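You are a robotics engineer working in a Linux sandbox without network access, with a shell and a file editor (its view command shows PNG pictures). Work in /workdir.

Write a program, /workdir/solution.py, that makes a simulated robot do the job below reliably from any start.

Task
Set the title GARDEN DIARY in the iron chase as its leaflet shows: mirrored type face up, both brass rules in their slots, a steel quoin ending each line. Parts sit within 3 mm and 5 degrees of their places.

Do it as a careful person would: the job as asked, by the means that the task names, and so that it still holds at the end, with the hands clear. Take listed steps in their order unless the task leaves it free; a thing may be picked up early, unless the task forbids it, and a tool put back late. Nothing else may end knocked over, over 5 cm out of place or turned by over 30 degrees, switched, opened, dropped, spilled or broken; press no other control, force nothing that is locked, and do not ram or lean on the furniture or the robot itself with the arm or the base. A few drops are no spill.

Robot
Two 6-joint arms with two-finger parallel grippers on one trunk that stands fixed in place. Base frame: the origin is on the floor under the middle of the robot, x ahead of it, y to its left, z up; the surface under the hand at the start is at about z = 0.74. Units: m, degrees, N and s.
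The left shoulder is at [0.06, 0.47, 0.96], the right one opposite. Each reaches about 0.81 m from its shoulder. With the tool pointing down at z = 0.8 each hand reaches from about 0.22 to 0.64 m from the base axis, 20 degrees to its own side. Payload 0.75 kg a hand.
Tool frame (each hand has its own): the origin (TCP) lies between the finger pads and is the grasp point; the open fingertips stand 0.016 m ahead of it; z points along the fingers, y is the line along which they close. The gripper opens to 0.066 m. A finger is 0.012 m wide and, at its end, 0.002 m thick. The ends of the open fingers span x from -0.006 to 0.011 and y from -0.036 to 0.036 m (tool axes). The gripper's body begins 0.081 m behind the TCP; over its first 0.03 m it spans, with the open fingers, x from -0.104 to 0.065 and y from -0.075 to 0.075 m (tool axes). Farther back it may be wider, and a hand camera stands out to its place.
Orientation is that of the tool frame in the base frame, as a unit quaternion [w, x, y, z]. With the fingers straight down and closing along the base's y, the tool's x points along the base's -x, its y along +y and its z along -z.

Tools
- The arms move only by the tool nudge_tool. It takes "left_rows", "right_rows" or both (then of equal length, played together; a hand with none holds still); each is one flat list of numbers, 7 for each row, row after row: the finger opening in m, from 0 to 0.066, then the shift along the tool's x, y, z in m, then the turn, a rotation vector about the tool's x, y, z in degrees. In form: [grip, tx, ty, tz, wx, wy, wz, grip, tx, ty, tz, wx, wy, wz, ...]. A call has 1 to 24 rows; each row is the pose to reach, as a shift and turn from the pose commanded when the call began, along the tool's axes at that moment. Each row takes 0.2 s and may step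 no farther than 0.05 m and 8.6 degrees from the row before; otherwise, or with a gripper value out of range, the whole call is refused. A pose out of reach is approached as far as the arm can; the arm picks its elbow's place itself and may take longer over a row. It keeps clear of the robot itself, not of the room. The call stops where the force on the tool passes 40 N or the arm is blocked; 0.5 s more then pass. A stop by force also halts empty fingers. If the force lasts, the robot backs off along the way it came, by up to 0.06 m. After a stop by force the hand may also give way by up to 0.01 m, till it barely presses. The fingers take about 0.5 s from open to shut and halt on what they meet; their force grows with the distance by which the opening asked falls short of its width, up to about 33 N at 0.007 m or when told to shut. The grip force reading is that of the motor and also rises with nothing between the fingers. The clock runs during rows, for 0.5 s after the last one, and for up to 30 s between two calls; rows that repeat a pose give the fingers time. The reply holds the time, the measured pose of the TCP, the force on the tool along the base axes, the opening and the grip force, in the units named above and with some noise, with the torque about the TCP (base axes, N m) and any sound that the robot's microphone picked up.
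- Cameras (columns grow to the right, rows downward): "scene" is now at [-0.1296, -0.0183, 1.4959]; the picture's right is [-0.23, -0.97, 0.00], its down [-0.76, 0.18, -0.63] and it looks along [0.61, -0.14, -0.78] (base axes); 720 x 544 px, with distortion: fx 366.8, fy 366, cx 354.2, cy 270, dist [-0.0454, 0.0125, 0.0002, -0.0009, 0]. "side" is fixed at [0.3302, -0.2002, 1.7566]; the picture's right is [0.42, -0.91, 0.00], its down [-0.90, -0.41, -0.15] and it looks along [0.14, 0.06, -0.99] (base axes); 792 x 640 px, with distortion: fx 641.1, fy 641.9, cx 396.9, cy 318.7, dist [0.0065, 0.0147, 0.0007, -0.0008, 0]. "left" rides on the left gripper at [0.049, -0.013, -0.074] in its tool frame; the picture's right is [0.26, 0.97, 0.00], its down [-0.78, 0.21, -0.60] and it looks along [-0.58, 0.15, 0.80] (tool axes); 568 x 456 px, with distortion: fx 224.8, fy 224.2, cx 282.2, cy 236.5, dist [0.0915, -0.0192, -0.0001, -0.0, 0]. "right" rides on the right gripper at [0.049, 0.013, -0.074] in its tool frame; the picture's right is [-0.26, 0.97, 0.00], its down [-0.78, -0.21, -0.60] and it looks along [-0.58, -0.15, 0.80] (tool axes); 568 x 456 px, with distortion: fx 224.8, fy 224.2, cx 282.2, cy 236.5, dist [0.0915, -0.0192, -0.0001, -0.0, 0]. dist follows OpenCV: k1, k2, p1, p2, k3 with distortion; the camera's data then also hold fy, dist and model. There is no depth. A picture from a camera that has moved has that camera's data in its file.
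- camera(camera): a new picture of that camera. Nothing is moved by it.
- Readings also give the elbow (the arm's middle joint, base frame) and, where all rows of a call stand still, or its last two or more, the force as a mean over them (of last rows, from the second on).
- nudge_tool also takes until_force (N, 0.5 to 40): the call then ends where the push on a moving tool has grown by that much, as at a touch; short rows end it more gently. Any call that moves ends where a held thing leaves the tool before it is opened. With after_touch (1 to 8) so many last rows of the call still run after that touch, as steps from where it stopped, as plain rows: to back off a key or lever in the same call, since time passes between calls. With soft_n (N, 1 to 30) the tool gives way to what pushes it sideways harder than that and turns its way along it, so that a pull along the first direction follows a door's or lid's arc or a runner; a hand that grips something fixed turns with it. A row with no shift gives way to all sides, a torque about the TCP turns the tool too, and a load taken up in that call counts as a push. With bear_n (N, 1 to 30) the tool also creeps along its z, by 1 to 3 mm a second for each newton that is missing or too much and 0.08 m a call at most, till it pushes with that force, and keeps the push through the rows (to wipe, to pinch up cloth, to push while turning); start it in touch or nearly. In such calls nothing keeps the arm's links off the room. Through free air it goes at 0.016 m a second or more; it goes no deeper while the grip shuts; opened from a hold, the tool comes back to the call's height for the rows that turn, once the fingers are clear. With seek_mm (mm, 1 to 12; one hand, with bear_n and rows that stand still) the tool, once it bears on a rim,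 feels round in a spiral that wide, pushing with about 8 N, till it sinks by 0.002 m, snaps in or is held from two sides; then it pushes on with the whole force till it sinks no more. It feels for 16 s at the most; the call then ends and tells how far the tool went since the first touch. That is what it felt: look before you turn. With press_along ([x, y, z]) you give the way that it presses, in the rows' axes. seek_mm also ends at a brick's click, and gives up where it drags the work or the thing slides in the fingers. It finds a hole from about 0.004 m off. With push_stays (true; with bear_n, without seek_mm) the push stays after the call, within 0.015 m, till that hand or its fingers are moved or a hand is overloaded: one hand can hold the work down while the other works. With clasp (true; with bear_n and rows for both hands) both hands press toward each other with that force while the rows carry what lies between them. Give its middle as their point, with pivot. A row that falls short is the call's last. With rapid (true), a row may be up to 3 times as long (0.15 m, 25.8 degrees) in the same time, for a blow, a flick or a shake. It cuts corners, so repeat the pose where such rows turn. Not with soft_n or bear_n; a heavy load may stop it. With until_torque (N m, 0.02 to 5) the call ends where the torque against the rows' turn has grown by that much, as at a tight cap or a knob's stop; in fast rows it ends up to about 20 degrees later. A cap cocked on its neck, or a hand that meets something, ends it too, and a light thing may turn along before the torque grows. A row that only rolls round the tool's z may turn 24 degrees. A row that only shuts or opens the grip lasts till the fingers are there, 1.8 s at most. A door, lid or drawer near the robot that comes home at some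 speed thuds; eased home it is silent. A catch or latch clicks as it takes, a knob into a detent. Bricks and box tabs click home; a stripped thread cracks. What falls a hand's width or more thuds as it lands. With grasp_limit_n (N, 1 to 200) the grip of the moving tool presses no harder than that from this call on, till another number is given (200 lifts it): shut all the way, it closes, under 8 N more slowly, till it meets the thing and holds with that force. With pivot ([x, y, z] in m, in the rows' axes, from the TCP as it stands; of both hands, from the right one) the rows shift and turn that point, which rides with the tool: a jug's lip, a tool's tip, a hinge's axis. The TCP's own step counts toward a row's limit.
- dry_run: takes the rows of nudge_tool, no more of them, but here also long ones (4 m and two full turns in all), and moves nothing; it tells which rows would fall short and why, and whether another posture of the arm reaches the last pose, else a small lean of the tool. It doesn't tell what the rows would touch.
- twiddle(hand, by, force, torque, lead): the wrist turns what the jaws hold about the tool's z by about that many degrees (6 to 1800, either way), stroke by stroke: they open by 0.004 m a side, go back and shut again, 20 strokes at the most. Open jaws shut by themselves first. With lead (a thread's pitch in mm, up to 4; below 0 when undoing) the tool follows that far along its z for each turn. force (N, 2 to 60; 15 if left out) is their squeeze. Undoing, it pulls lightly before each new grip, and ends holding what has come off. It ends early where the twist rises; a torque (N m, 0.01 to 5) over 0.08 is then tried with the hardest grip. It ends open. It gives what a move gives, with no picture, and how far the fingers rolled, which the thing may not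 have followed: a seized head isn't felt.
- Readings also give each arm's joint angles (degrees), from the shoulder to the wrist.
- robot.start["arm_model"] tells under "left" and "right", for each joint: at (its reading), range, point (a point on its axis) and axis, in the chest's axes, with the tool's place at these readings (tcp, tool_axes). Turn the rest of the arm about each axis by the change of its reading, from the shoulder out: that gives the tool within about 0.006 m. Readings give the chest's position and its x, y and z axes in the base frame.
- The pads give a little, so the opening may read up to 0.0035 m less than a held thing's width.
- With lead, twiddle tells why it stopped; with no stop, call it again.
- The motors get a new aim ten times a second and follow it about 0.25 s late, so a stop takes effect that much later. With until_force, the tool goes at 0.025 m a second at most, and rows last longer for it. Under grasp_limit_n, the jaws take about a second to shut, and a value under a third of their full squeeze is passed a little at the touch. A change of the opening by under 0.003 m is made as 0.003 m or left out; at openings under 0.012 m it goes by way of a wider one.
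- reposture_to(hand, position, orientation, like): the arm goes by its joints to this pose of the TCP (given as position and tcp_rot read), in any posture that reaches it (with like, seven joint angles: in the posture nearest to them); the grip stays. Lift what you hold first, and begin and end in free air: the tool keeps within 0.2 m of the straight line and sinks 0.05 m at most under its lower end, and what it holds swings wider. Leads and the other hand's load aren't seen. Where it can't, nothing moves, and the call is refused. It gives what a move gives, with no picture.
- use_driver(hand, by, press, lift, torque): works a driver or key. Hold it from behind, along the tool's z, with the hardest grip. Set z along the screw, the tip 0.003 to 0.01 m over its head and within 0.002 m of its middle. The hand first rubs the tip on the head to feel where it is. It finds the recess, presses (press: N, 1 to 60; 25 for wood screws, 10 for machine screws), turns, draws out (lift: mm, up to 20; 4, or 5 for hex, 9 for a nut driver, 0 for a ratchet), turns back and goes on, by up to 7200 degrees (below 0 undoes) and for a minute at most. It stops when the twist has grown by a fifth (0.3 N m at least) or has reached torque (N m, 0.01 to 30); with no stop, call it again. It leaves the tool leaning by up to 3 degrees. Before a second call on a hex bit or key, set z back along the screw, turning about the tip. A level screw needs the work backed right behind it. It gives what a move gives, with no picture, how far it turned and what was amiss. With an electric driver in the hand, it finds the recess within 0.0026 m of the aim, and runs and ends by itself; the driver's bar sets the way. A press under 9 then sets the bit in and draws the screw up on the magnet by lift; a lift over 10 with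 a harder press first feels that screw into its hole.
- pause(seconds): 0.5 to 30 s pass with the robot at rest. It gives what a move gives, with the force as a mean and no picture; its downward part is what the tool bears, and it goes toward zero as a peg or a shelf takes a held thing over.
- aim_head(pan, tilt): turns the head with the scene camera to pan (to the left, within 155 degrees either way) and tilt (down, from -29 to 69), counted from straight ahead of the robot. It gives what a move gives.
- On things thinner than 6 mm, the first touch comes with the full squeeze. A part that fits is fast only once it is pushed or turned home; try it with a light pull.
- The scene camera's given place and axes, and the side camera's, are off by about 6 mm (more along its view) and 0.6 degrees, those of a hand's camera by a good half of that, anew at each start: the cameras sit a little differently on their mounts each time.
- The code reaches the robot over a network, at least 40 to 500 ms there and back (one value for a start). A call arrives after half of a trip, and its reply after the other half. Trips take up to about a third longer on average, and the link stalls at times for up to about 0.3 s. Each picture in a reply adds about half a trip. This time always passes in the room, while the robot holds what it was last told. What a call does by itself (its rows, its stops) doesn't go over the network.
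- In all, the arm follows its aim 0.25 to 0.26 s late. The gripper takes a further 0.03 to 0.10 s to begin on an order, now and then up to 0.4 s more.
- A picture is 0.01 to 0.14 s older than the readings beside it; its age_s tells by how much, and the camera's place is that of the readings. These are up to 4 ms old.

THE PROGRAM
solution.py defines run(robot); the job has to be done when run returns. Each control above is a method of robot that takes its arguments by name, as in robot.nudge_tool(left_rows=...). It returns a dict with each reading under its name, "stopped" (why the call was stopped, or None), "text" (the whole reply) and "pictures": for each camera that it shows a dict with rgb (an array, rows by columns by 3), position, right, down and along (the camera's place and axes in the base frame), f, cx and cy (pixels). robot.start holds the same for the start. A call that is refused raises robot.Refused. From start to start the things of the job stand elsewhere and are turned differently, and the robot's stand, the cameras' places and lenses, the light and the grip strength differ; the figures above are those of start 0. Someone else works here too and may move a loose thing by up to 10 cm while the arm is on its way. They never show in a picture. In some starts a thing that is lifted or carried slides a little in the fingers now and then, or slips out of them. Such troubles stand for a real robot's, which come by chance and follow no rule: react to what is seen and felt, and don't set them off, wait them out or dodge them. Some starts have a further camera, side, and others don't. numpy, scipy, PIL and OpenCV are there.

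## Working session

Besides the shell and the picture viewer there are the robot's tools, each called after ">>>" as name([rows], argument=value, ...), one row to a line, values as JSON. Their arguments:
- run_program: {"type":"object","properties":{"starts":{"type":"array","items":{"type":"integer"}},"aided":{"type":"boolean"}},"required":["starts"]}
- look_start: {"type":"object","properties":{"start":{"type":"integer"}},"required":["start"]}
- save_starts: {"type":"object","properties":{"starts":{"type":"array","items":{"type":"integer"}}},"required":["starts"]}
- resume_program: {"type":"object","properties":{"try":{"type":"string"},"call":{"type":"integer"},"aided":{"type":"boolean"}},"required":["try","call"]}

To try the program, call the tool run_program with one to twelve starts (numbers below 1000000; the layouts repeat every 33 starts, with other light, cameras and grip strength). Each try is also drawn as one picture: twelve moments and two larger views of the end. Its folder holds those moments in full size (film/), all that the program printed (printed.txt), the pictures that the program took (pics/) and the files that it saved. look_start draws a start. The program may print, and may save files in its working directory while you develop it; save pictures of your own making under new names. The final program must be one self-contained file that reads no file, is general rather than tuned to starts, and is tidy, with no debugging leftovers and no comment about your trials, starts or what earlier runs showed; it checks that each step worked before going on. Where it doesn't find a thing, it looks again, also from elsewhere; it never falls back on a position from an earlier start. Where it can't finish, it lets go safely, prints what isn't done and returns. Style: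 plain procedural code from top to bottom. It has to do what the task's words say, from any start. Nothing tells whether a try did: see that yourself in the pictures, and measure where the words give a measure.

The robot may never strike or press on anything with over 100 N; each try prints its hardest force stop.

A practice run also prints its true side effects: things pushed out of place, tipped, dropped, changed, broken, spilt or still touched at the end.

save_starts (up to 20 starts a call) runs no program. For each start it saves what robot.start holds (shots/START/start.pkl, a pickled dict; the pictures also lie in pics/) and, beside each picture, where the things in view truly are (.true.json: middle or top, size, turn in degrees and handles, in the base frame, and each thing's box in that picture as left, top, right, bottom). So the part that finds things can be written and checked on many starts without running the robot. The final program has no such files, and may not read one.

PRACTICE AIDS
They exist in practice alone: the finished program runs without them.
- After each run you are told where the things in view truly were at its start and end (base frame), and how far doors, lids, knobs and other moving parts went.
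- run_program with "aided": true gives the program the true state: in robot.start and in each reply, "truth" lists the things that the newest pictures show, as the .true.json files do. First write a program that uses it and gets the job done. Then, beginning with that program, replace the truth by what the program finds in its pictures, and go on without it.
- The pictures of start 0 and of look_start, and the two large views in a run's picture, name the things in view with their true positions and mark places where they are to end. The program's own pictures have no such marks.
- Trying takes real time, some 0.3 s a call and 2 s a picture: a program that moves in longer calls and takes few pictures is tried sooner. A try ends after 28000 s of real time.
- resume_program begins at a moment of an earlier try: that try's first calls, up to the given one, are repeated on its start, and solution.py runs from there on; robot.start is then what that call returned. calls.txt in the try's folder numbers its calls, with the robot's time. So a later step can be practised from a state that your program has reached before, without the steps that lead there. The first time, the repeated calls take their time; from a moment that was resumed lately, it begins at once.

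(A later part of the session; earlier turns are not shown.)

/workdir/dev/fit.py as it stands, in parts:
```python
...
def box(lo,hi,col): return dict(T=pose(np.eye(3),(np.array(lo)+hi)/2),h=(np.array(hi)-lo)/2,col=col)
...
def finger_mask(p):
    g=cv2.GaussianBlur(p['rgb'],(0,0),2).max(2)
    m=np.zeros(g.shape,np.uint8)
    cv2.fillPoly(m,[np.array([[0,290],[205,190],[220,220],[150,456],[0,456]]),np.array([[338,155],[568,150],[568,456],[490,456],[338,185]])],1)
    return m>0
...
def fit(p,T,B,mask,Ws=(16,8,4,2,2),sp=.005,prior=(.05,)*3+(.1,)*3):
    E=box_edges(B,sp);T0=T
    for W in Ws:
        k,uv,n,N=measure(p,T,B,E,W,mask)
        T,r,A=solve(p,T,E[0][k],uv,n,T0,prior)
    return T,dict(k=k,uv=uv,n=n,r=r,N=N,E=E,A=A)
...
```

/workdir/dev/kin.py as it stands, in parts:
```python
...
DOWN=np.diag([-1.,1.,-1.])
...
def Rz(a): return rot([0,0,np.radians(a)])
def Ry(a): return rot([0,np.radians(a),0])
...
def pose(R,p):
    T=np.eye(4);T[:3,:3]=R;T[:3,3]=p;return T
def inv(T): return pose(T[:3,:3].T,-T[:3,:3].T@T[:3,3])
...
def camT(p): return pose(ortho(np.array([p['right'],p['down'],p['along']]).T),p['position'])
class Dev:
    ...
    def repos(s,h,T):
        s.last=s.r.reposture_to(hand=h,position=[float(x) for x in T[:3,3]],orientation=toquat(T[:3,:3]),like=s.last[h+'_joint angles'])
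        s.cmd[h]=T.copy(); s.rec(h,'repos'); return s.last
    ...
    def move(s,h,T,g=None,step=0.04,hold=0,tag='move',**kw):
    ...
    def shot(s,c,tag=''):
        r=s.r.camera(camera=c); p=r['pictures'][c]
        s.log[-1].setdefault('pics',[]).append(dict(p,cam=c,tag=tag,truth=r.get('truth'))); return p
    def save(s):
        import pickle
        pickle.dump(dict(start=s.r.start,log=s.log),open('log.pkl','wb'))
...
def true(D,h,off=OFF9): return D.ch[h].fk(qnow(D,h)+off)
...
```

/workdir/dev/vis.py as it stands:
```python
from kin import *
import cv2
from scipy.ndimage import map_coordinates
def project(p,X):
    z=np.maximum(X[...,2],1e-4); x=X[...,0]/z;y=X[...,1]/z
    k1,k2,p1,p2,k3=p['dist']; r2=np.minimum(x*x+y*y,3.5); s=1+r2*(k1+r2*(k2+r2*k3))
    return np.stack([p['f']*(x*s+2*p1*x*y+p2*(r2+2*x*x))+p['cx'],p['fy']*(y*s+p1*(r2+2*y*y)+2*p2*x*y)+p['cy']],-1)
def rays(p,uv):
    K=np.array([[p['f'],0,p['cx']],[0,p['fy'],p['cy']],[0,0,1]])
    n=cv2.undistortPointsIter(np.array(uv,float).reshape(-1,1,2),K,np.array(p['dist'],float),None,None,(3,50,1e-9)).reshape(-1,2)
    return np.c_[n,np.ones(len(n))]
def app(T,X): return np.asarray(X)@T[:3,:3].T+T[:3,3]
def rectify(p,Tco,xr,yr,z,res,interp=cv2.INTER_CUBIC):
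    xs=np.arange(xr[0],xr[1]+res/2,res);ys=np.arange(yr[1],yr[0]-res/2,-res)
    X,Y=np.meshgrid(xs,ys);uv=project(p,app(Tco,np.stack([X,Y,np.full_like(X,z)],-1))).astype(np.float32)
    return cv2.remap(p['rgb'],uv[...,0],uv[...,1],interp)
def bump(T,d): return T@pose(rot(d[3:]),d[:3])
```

View /workdir/tmp/a.png

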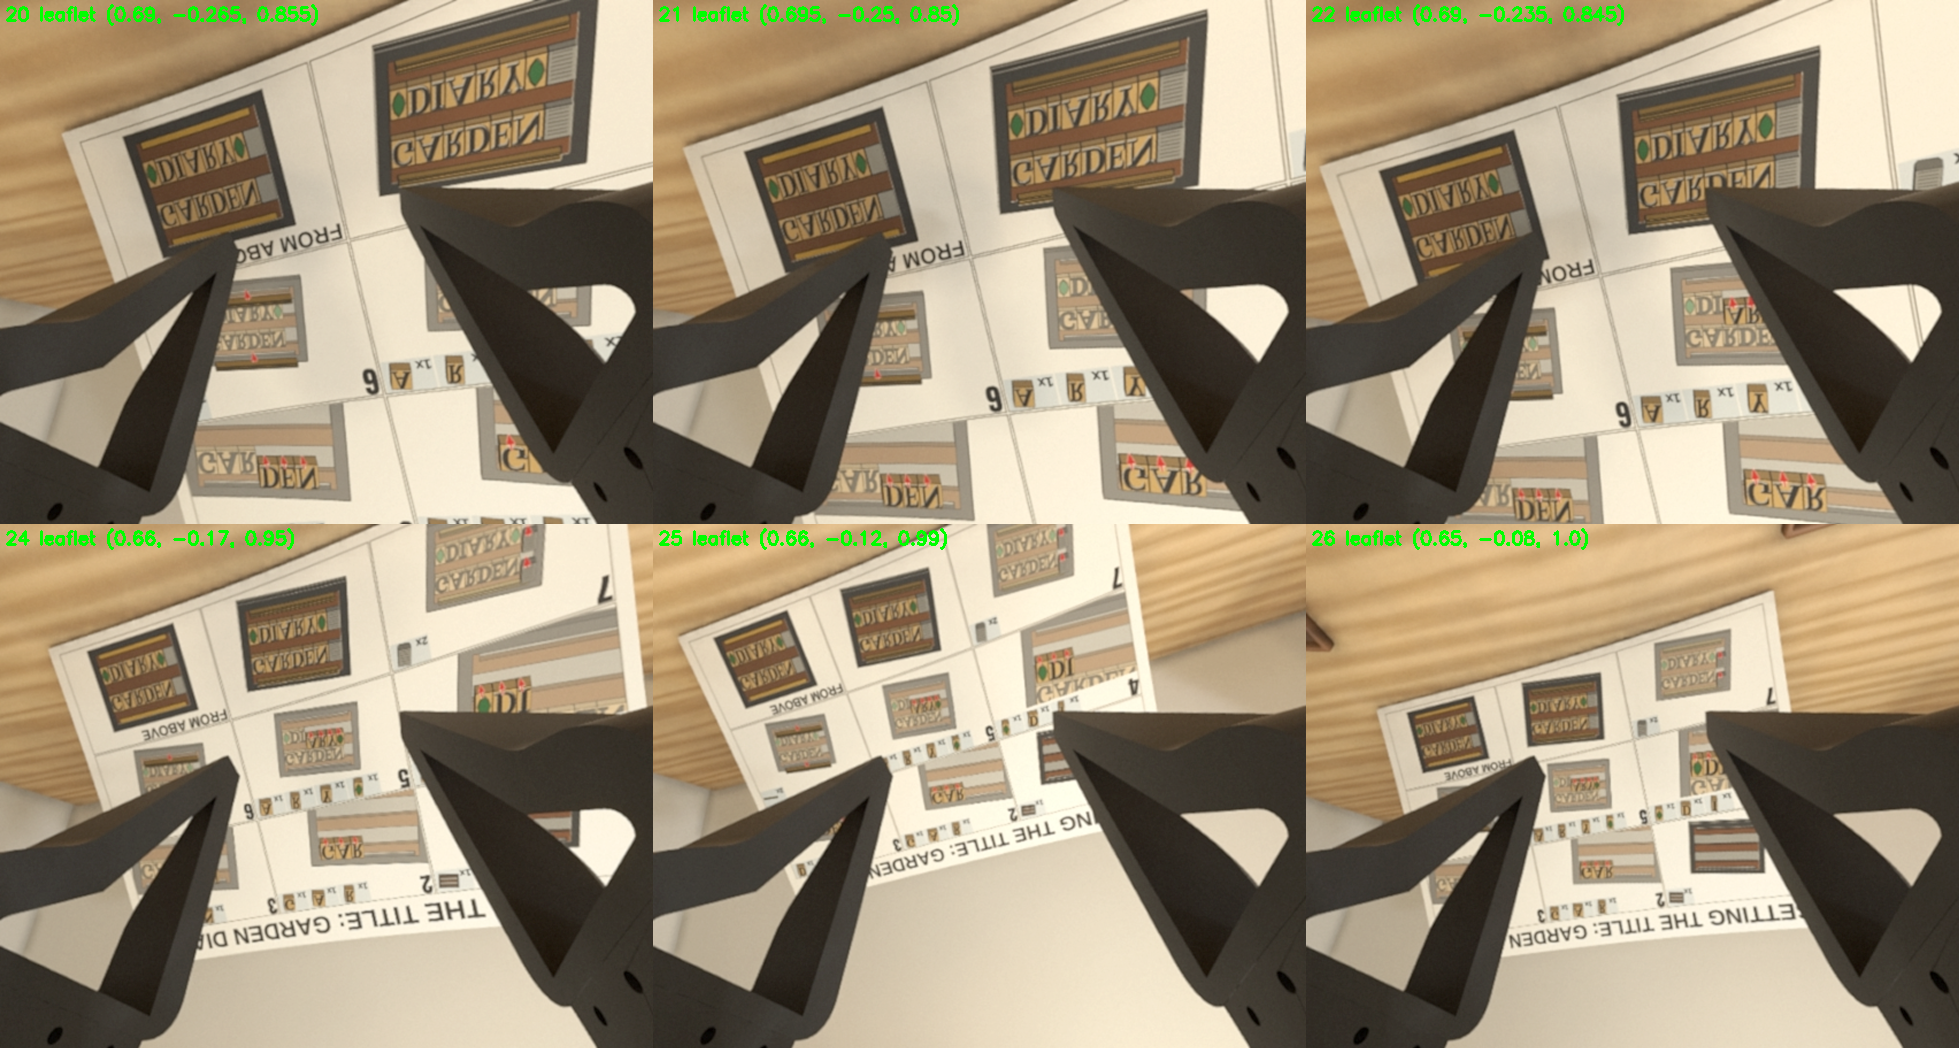

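```bash
cd /workdir; cat > tmp/an8.py <<'E'
import sys; sys.path.insert(0,'/workdir/dev')
from vis import *; import pickle,json,glob
L=pickle.load(open('runs/007_start9/log.pkl','rb'))
def panel(i,c,res=5):
    p=L['log'][i]['pics'][0];c=np.array(c,float)/1.15
    r=rays(p,c)[:,:2];dst=np.array([[96,-80],[-96,-80],[-96,80],[96,80]],float)
    H=cv2.getPerspectiveTransform(np.float32(dst),np.float32(r))
    X,Y=np.meshgrid(np.arange(-100,100,1/res),np.arange(85,-85,-1/res));P=np.stack([X,Y,X*0+1],-1)@H.T
    uv=project(p,P/P[...,2:]).astype(np.float32);return cv2.remap(p['rgb'],uv[...,0],uv[...,1],cv2.INTER_CUBIC)
a=panel(20,[[124,135],[263,90],[295,225],[162,257]])
a=(255*(a/255.)**.7).astype(np.uint8).copy()
u=82
for w in[24,28,20,23,18,26,22]:
    cv2.line(a,(int((u+100)*5),190),(int((u+100)*5),215),(0,255,255),1);u-=w+.3
u=82
for w in[17,23,13,28,20,22,17,22]:
    cv2.line(a,(int((u+100)*5),635),(int((u+100)*5),660),(0,255,255),1);u-=w+.2
# strips in side pictures
tiles=[]
for s in range(33):
    d=pickle.load(open(f'shots/{s}/start.pkl','rb'));p=d['pictures']['side']
    c=[t for f in glob.glob(f'shots/{s}/pics/*.true.json') for t in json.load(open(f))['things'] if t['name']=='iron chase'][0]
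    tiles.append(rectify(p,inv(camT(p))@pose(Rz(c['yaw']),c['centre']),(-.11,.11),(-.1,.1),.008,.0014))
tiles+=[tiles[0]*0]*3
t=np.vstack([np.hstack(tiles[k:k+6]) for k in range(0,36,6)])
t=cv2.resize(t,(int(t.shape[1]*850/t.shape[0]),850))
cv2.imwrite('tmp/a.png',np.hstack([a,t])[:,:,::-1])
E
python3 tmp/an8.py
```

```text
(no output)
```

View /workdir/tmp/a.png

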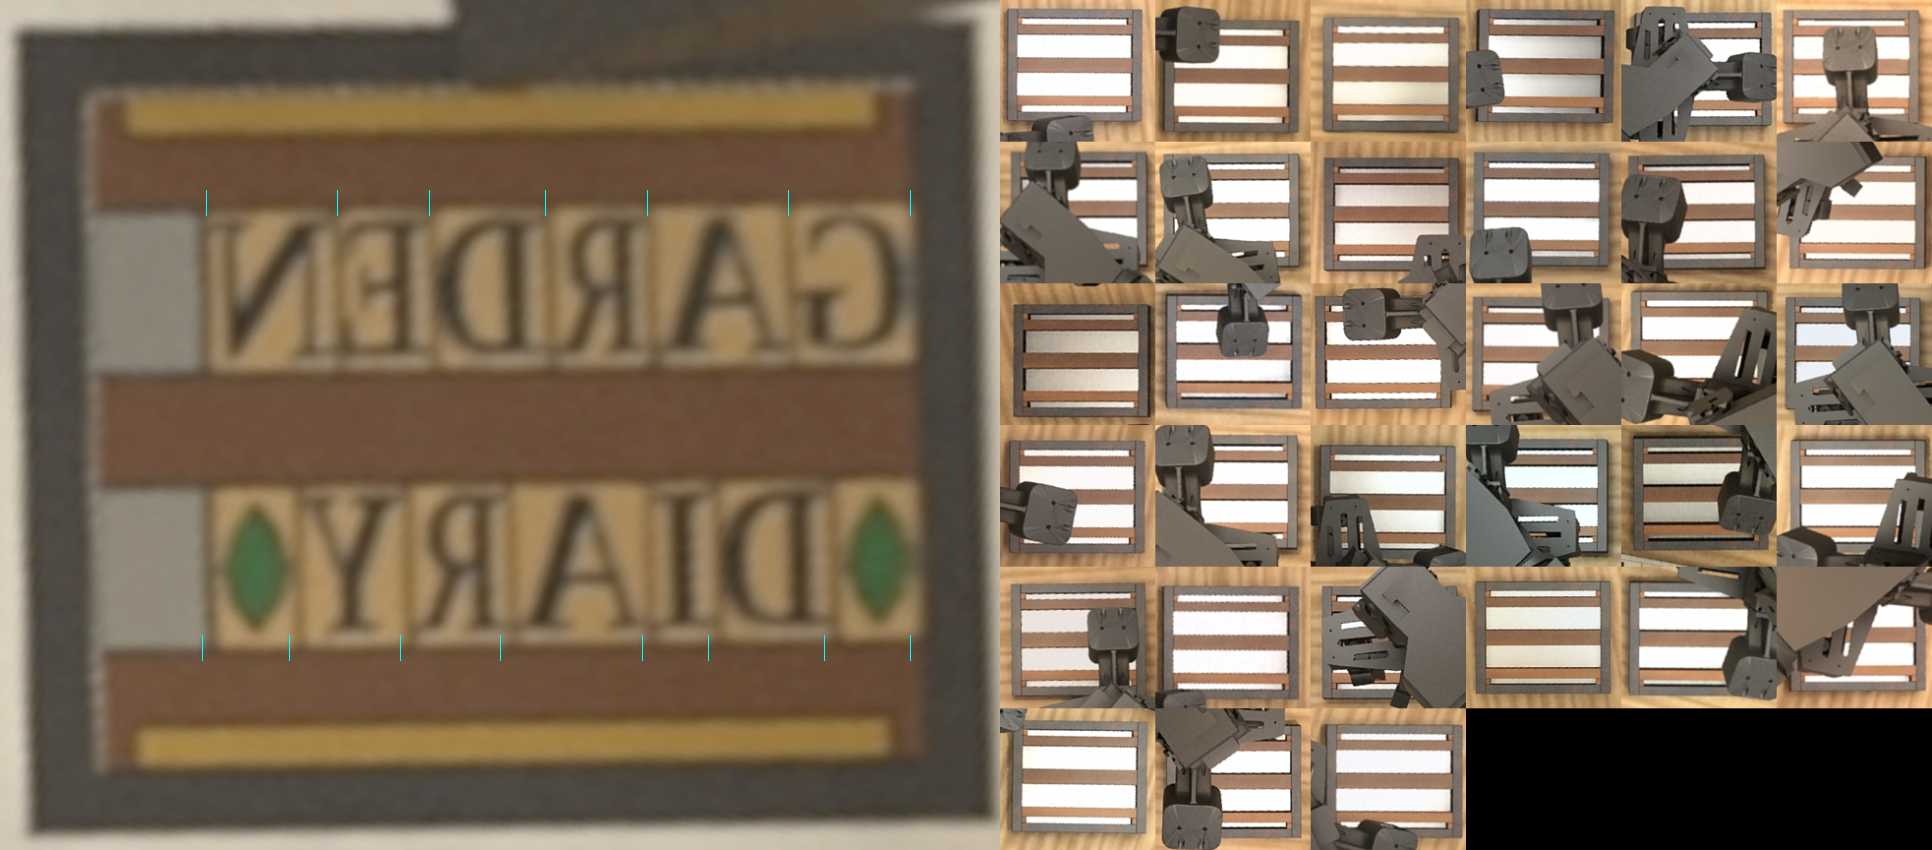

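```bash
cd /workdir
python3 - <<'E'
import pickle,cv2,numpy as np
o=[]
for s in range(33):
    d=pickle.load(open(f'/workdir/shots/{s}/start.pkl','rb'));v=[]
    for c in('left','right'):
        g=d['pictures'][c]['rgb'].mean(2).astype(np.float32)
        a=np.hypot(cv2.Sobel(g,5,1,0),cv2.Sobel(g,5,0,1));b=cv2.GaussianBlur(g,(0,0),2);b=np.hypot(cv2.Sobel(b,5,1,0),cv2.Sobel(b,5,0,1))
        v+=[round(float(np.percentile(a,99.5)/np.percentile(b,99.5)),2),round(float(np.median(np.abs(g-cv2.medianBlur(g,3)))),1),int(np.median(g))]
    o.append((s,v))
print(o)
E
cat > solution.py <<'E'
import sys; sys.path.insert(0,'/workdir/dev')
from kin import *
def run(robot):
    D=Dev(robot); things=robot.start['truth']
    D.repos('left',pose(DOWN,[0.30,0.45,1.0]))
    D.repos('right',pose(DOWN,[0.30,-0.50,1.0]))
    robot.aim_head(pan=-12,tilt=50); D.shot('scene')
    things=D.log[-1]['pics'][0]['truth']
    c=[t for t in things if t['name']=='iron chase'][0]['centre']
    for h,sh in(('right',[.06,-.47]),('left',[.06,.47])):
        for t in things:
            p=np.array(t['centre'])
            if t['name']=='iron chase' or (p[1]>c[1])!=(h=='left'): continue
            d=p[:2]-sh;az=np.degrees(np.arctan2(d[1],d[0]));r=np.linalg.norm(d)
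            for yaw,z in((az,.83),(az+70,.83),(az-70,.83)):
                R=Rz(yaw);pos=p+R@[.025,0,0];pos[2]=z
                tilt=np.degrees(np.arcsin(np.clip((np.linalg.norm(pos[:2]-sh)-.56)/.2,0,.5)))
                D.move(h,pose(Rz(az)@Ry(-tilt)@Rz(-az)@R@DOWN,pos),tag=t['name']);D.shot(h)
        s=1 if h=='left' else -1
        D.move(h,pose(DOWN,[0.40,s*.3,0.95]))
        for g in [0.066,0.055,0.044,0.032,0.02,0.008]:
            D.move(h,pose(Ry(25)@DOWN,[0.36,-.15 if s<0 else 0.0,0.88]),g=g,hold=4,tag=f'gap {g}'); D.shot(h)
        D.move(h,pose(DOWN,[0.30,s*.47,1.0]),g=.066)
    D.save()
E
```

```text
[(0, [2.45, 0.0, 174, 1.84, 0.3, 134]), (1, [1.97, 0.3, 141, 2.23, 0.0, 130]), (2, [2.22, 0.3, 132, 2.49, 1.0, 128]), (3, [2.45, 0.3, 136, 2.92, 0.7, 126]), (4, [2.03, 0.3, 119, 3.4, 0.7, 113]), (5, [2.28, 0.3, 152, 2.8, 0.7, 130]), (6, [1.83, 0.7, 135, 2.8, 0.7, 142]), (7, [2.26, 0.3, 126, 2.4, 0.7, 141]), (8, [2.64, 0.3, 122, 2.26, 0.3, 109]), (9, [2.02, 0.7, 118, 2.14, 0.3, 114]), (10, [2.54, 0.3, 119, 1.94, 1.0, 133]), (11, [2.6, 0.3, 183, 2.41, 0.7, 130]), (12, [2.1, 0.3, 136, 2.84, 1.0, 123]), (13, [2.32, 0.3, 127, 2.21, 0.3, 133]), (14, [2.63, 0.3, 124, 2.48, 0.3, 129]), (15, [1.94, 0.7, 116, 2.28, 0.3, 134]), (16, [2.17, 0.7, 188, 2.61, 0.3, 110]), (17, [2.73, 1.0, 169, 1.86, 0.0, 156]), (18, [1.92, 0.3, 139, 2.33, 0.3, 139]), (19, [1.94, 0.3, 148, 2.14, 0.7, 125]), (20, [1.8, 0.0, 157, 2.14, 0.3, 116]), (21, [1.98, 0.7, 127, 2.37, 0.7, 129]), (22, [2.48, 0.3, 133, 2.56, 0.7, 112]), (23, [2.14, 0.3, 165, 2.83, 1.0, 150]), (24, [2.45, 0.7, 140, 2.5, 0.3, 115]), (25, [2.37, 0.3, 155, 2.33, 0.7, 129]), (26, [2.41, 0.7, 124, 2.81, 0.7, 124]), (27, [2.39, 0.3, 155, 2.29, 0.3, 123]), (28, [2.14, 0.3, 156, 2.0, 0.3, 147]), (29, [2.51, 0.7, 152, 1.94, 0.3, 144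]), (30, [2.53, 0.3, 150, 2.69, 0.3, 106]), (31, [2.12, 0.3, 122, 2.61, 0.7, 118]), (32, [1.9, 0.7, 154, 1.85, 0.3, 145])]
```

>>> run_program(starts=[30,8], aided=true)

```text
start 30: the program ran to its end; ended at 210 s after 122 calls; force stops 0; side effects: none; picture: runs/008_start30/film.png
truly, at the start (base frame, m): iron chase middle [0.504, -0.097, 0.748], turned 15.0 degrees; letter g type middle [0.447, 0.122, 0.756], turned -98.0 degrees; letter a type middle [0.491, -0.319, 0.756], turned -75.0 degrees; letter r type middle [0.511, 0.064, 0.756], turned -100.0 degrees; letter d type middle [0.573, -0.346, 0.756], turned -64.0 degrees; letter e type middle [0.382, 0.181, 0.756], turned -90.0 degrees; letter n type middle [0.446, -0.394, 0.756], turned -70.0 degrees; leaf ornament middle [0.465, -0.444, 0.756], turned -76.0 degrees; letter d type middle [0.376, 0.073, 0.756], turned -94.0 degrees; letter i type middle [0.554, -0.295, 0.756], turned -65.0 degrees; letter a type middle [0.45, 0.176, 0.756], turned -92.0 degrees; letter r type middle [0.529, -0.42, 0.756], turned -71.0 degrees; letter y type middle [0.379, 0.127, 0.756], turned -94.0 degrees; leaf ornament middle [0.51, -0.37, 0.756], turned -71.0 degrees; brass rule middle [0.567, -0.459, 0.756], turned 21.0 degrees; steel quoin middle [0.443, 0.069, 0.755], turned -98.0 degrees
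truly, at the end (base frame, m): iron chase middle [0.504, -0.097, 0.748], turned 15.0 degrees; letter g type middle [0.447, 0.122, 0.756], turned -98.0 degrees; letter a type middle [0.491, -0.319, 0.756], turned -75.0 degrees; letter r type middle [0.511, 0.064, 0.756], turned -100.0 degrees; letter d type middle [0.573, -0.346, 0.756], turned -64.0 degrees; letter e type middle [0.382, 0.181, 0.756], turned -90.0 degrees; letter n type middle [0.446, -0.394, 0.756], turned -70.0 degrees; leaf ornament middle [0.465, -0.444, 0.756], turned -76.0 degrees; letter d type middle [0.376, 0.073, 0.756], turned -94.0 degrees; letter i type middle [0.628, -0.297, 0.756], turned -67.0 degrees; letter a type middle [0.45, 0.176, 0.756], turned -92.0 degrees; letter r type middle [0.529, -0.42, 0.756], turned -71.0 degrees; letter y type middle [0.379, 0.127, 0.756], turned -94.0 degrees; leaf ornament middle [0.51, -0.37, 0.756], turned -71.0 degrees; brass rule middle [0.567, -0.459, 0.756], turned 21.0 degrees; steel quoin middle [0.443, 0.069, 0.755], turned -98.0 degrees

start 8: the program ran to its end; ended at 204 s after 122 calls; force stops 0; side effects: none; picture: runs/008_start8/film.png
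truly, at the start (base frame, m): iron chase middle [0.399, -0.153, 0.748], turned -179.0 degrees; letter g type middle [0.445, 0.104, 0.756], turned -96.0 degrees; letter a type middle [0.393, -0.381, 0.756], turned -71.0 degrees; letter r type middle [0.512, 0.049, 0.756], turned -98.0 degrees; letter d type middle [0.477, -0.402, 0.756], turned -60.0 degrees; letter e type middle [0.379, 0.16, 0.756], turned -88.0 degrees; letter n type middle [0.353, -0.458, 0.756], turned -66.0 degrees; leaf ornament middle [0.376, -0.507, 0.756], turned -72.0 degrees; letter d type middle [0.376, 0.052, 0.756], turned -92.0 degrees; letter i type middle [0.455, -0.352, 0.756], turned -61.0 degrees; letter a type middle [0.447, 0.158, 0.756], turned -90.0 degrees; letter r type middle [0.438, -0.479, 0.756], turned -67.0 degrees; letter y type middle [0.377, 0.106, 0.756], turned -91.0 degrees; leaf ornament middle [0.415, -0.43, 0.756], turned -67.0 degrees; brass rule middle [0.479, -0.515, 0.756], turned 25.0 degrees; steel quoin middle [0.444, 0.05, 0.755], turned -96.0 degrees
truly, at the end (base frame, m): iron chase middle [0.399, -0.153, 0.748], turned -179.0 degrees; letter g type middle [0.445, 0.104, 0.756], turned -96.0 degrees; letter a type middle [0.393, -0.381, 0.756], turned -71.0 degrees; letter r type middle [0.512, 0.049, 0.756], turned -98.0 degrees; letter d type middle [0.477, -0.402, 0.756], turned -60.0 degrees; letter e type middle [0.379, 0.16, 0.756], turned -88.0 degrees; letter n type middle [0.353, -0.458, 0.756], turned -66.0 degrees; leaf ornament middle [0.376, -0.507, 0.756], turned -72.0 degrees; letter d type middle [0.376, 0.052, 0.756], turned -92.0 degrees; letter i type middle [0.455, -0.352, 0.756], turned -61.0 degrees; letter a type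 middle [0.447, 0.158, 0.756], turned -90.0 degrees; letter r type middle [0.438, -0.479, 0.756], turned -67.0 degrees; letter y type middle [0.377, 0.106, 0.756], turned -91.0 degrees; leaf ornament middle [0.415, -0.43, 0.756], turned -67.0 degrees; brass rule middle [0.479, -0.515, 0.756], turned 25.0 degrees; steel quoin middle [0.444, 0.05, 0.755], turned -96.0 degrees
```

```bash
cd /workdir; cat > tmp/gl1.py <<'E'
import sys; sys.path.insert(0,'/workdir/dev')
from fit import *; import pickle
np.set_printoptions(precision=2,suppress=True,linewidth=200)
TRAY=(105,68,45);TYPE=((200,160,95),(115,85,42))
import fit as F
def mask_for(p,h):
    m=finger_mask(p); return m if h=='right' else m[:,::-1].copy()
W={'g':24,'a':28,'r':20,'d':23,'e':18,'n':26,'i':13,'y':22,'leaf':17,'quoin':22}
oc=F.cast
F.cast=lambda o,d,B:oc(o,d,B,TRAY)
out=[];rows={}
for run in('008_start30','008_start8'):
    L=pickle.load(open(f'runs/{run}/log.pkl','rb'));th=L['log'][1]['pics'][0]['truth']
    for i,e in enumerate(L['log']):
        if 'type' not in e['tag'] and 'leaf' not in e['tag'] and 'quoin' not in e['tag']: continue
        p=e['pics'][0];k=e['tag'].split()[1] if 'type' in e['tag'] else ('leaf' if 'leaf' in e['tag'] else 'quoin')
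        ts=[t for t in p['truth'] if t['name']==e['tag']]
        if not ts: continue
        t=min(ts,key=lambda t:np.linalg.norm(np.array(t['centre'][:2])-e['cmd'][:2,3]))
        if np.linalg.norm(np.array(t['centre'][:2])-e['cmd'][:2,3])>.04: continue
        w=W[k]/1000;T0=inv(camT(p))@pose(Rz(t['yaw']),[*t['centre'][:2],.744])
        im=rectify(p,T0,(-.05,.05),(-.05,.05),.021,.001).astype(np.float32)
        if k=='quoin':
            f=-(im[...,0]-im[...,2])/(im[...,0]+im[...,2]+40)*(im.max(2)>70)-(im.max(2)<=70)*.3;tp=np.pad(np.ones((32,22),np.float32),4)
        else:
            f=cv2.morphologyEx(im[...,0],cv2.MORPH_CLOSE,np.ones((11,11)));tp=np.pad(np.ones((32,W[k]),np.float32),4)
        r=cv2.matchTemplate(f.astype(np.float32),tp,cv2.TM_CCOEFF_NORMED);_,_,_,(x,y)=cv2.minMaxLoc(r)
        T0=T0@pose(np.eye(3),[(x+(tp.shape[1]-1)/2-50)/1000,(50-y-(tp.shape[0]-1)/2)/1000,0])
        B=[box([-w/2,-.016,0],[w/2,.016,.021],TYPE if k!='quoin' else((170,170,170),(50,45,40)))]
        try:T,inf=fit(p,T0,B,mask_for(p,e['h']),Ws=(8,5,3,2),sp=.0015,prior=(.01,)*3+(.04,)*3)
        except Exception as ex: continue
        s=(np.abs(inf['r'])<.7).sum()/inf['N'];out.append(dict(run=run,i=i,k=k,T=T,s=s,h=e['h']))
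        rows.setdefault(k,[]).append(cv2.putText(rectify(p,T,(-.018,.018),(-.02,.02),.023,.00025),'%.2f'%s,(0,12),0,.5,(0,255,0)))
pickle.dump(out,open('tmp/gl1.pkl','wb'))
cv2.imwrite('tmp/a.png',np.vstack([np.hstack((v+[v[0]*0]*12)[:12]) for v in rows.values()])[:,:,::-1])
E
python3 tmp/gl1.py
```

```text
(no output)
```

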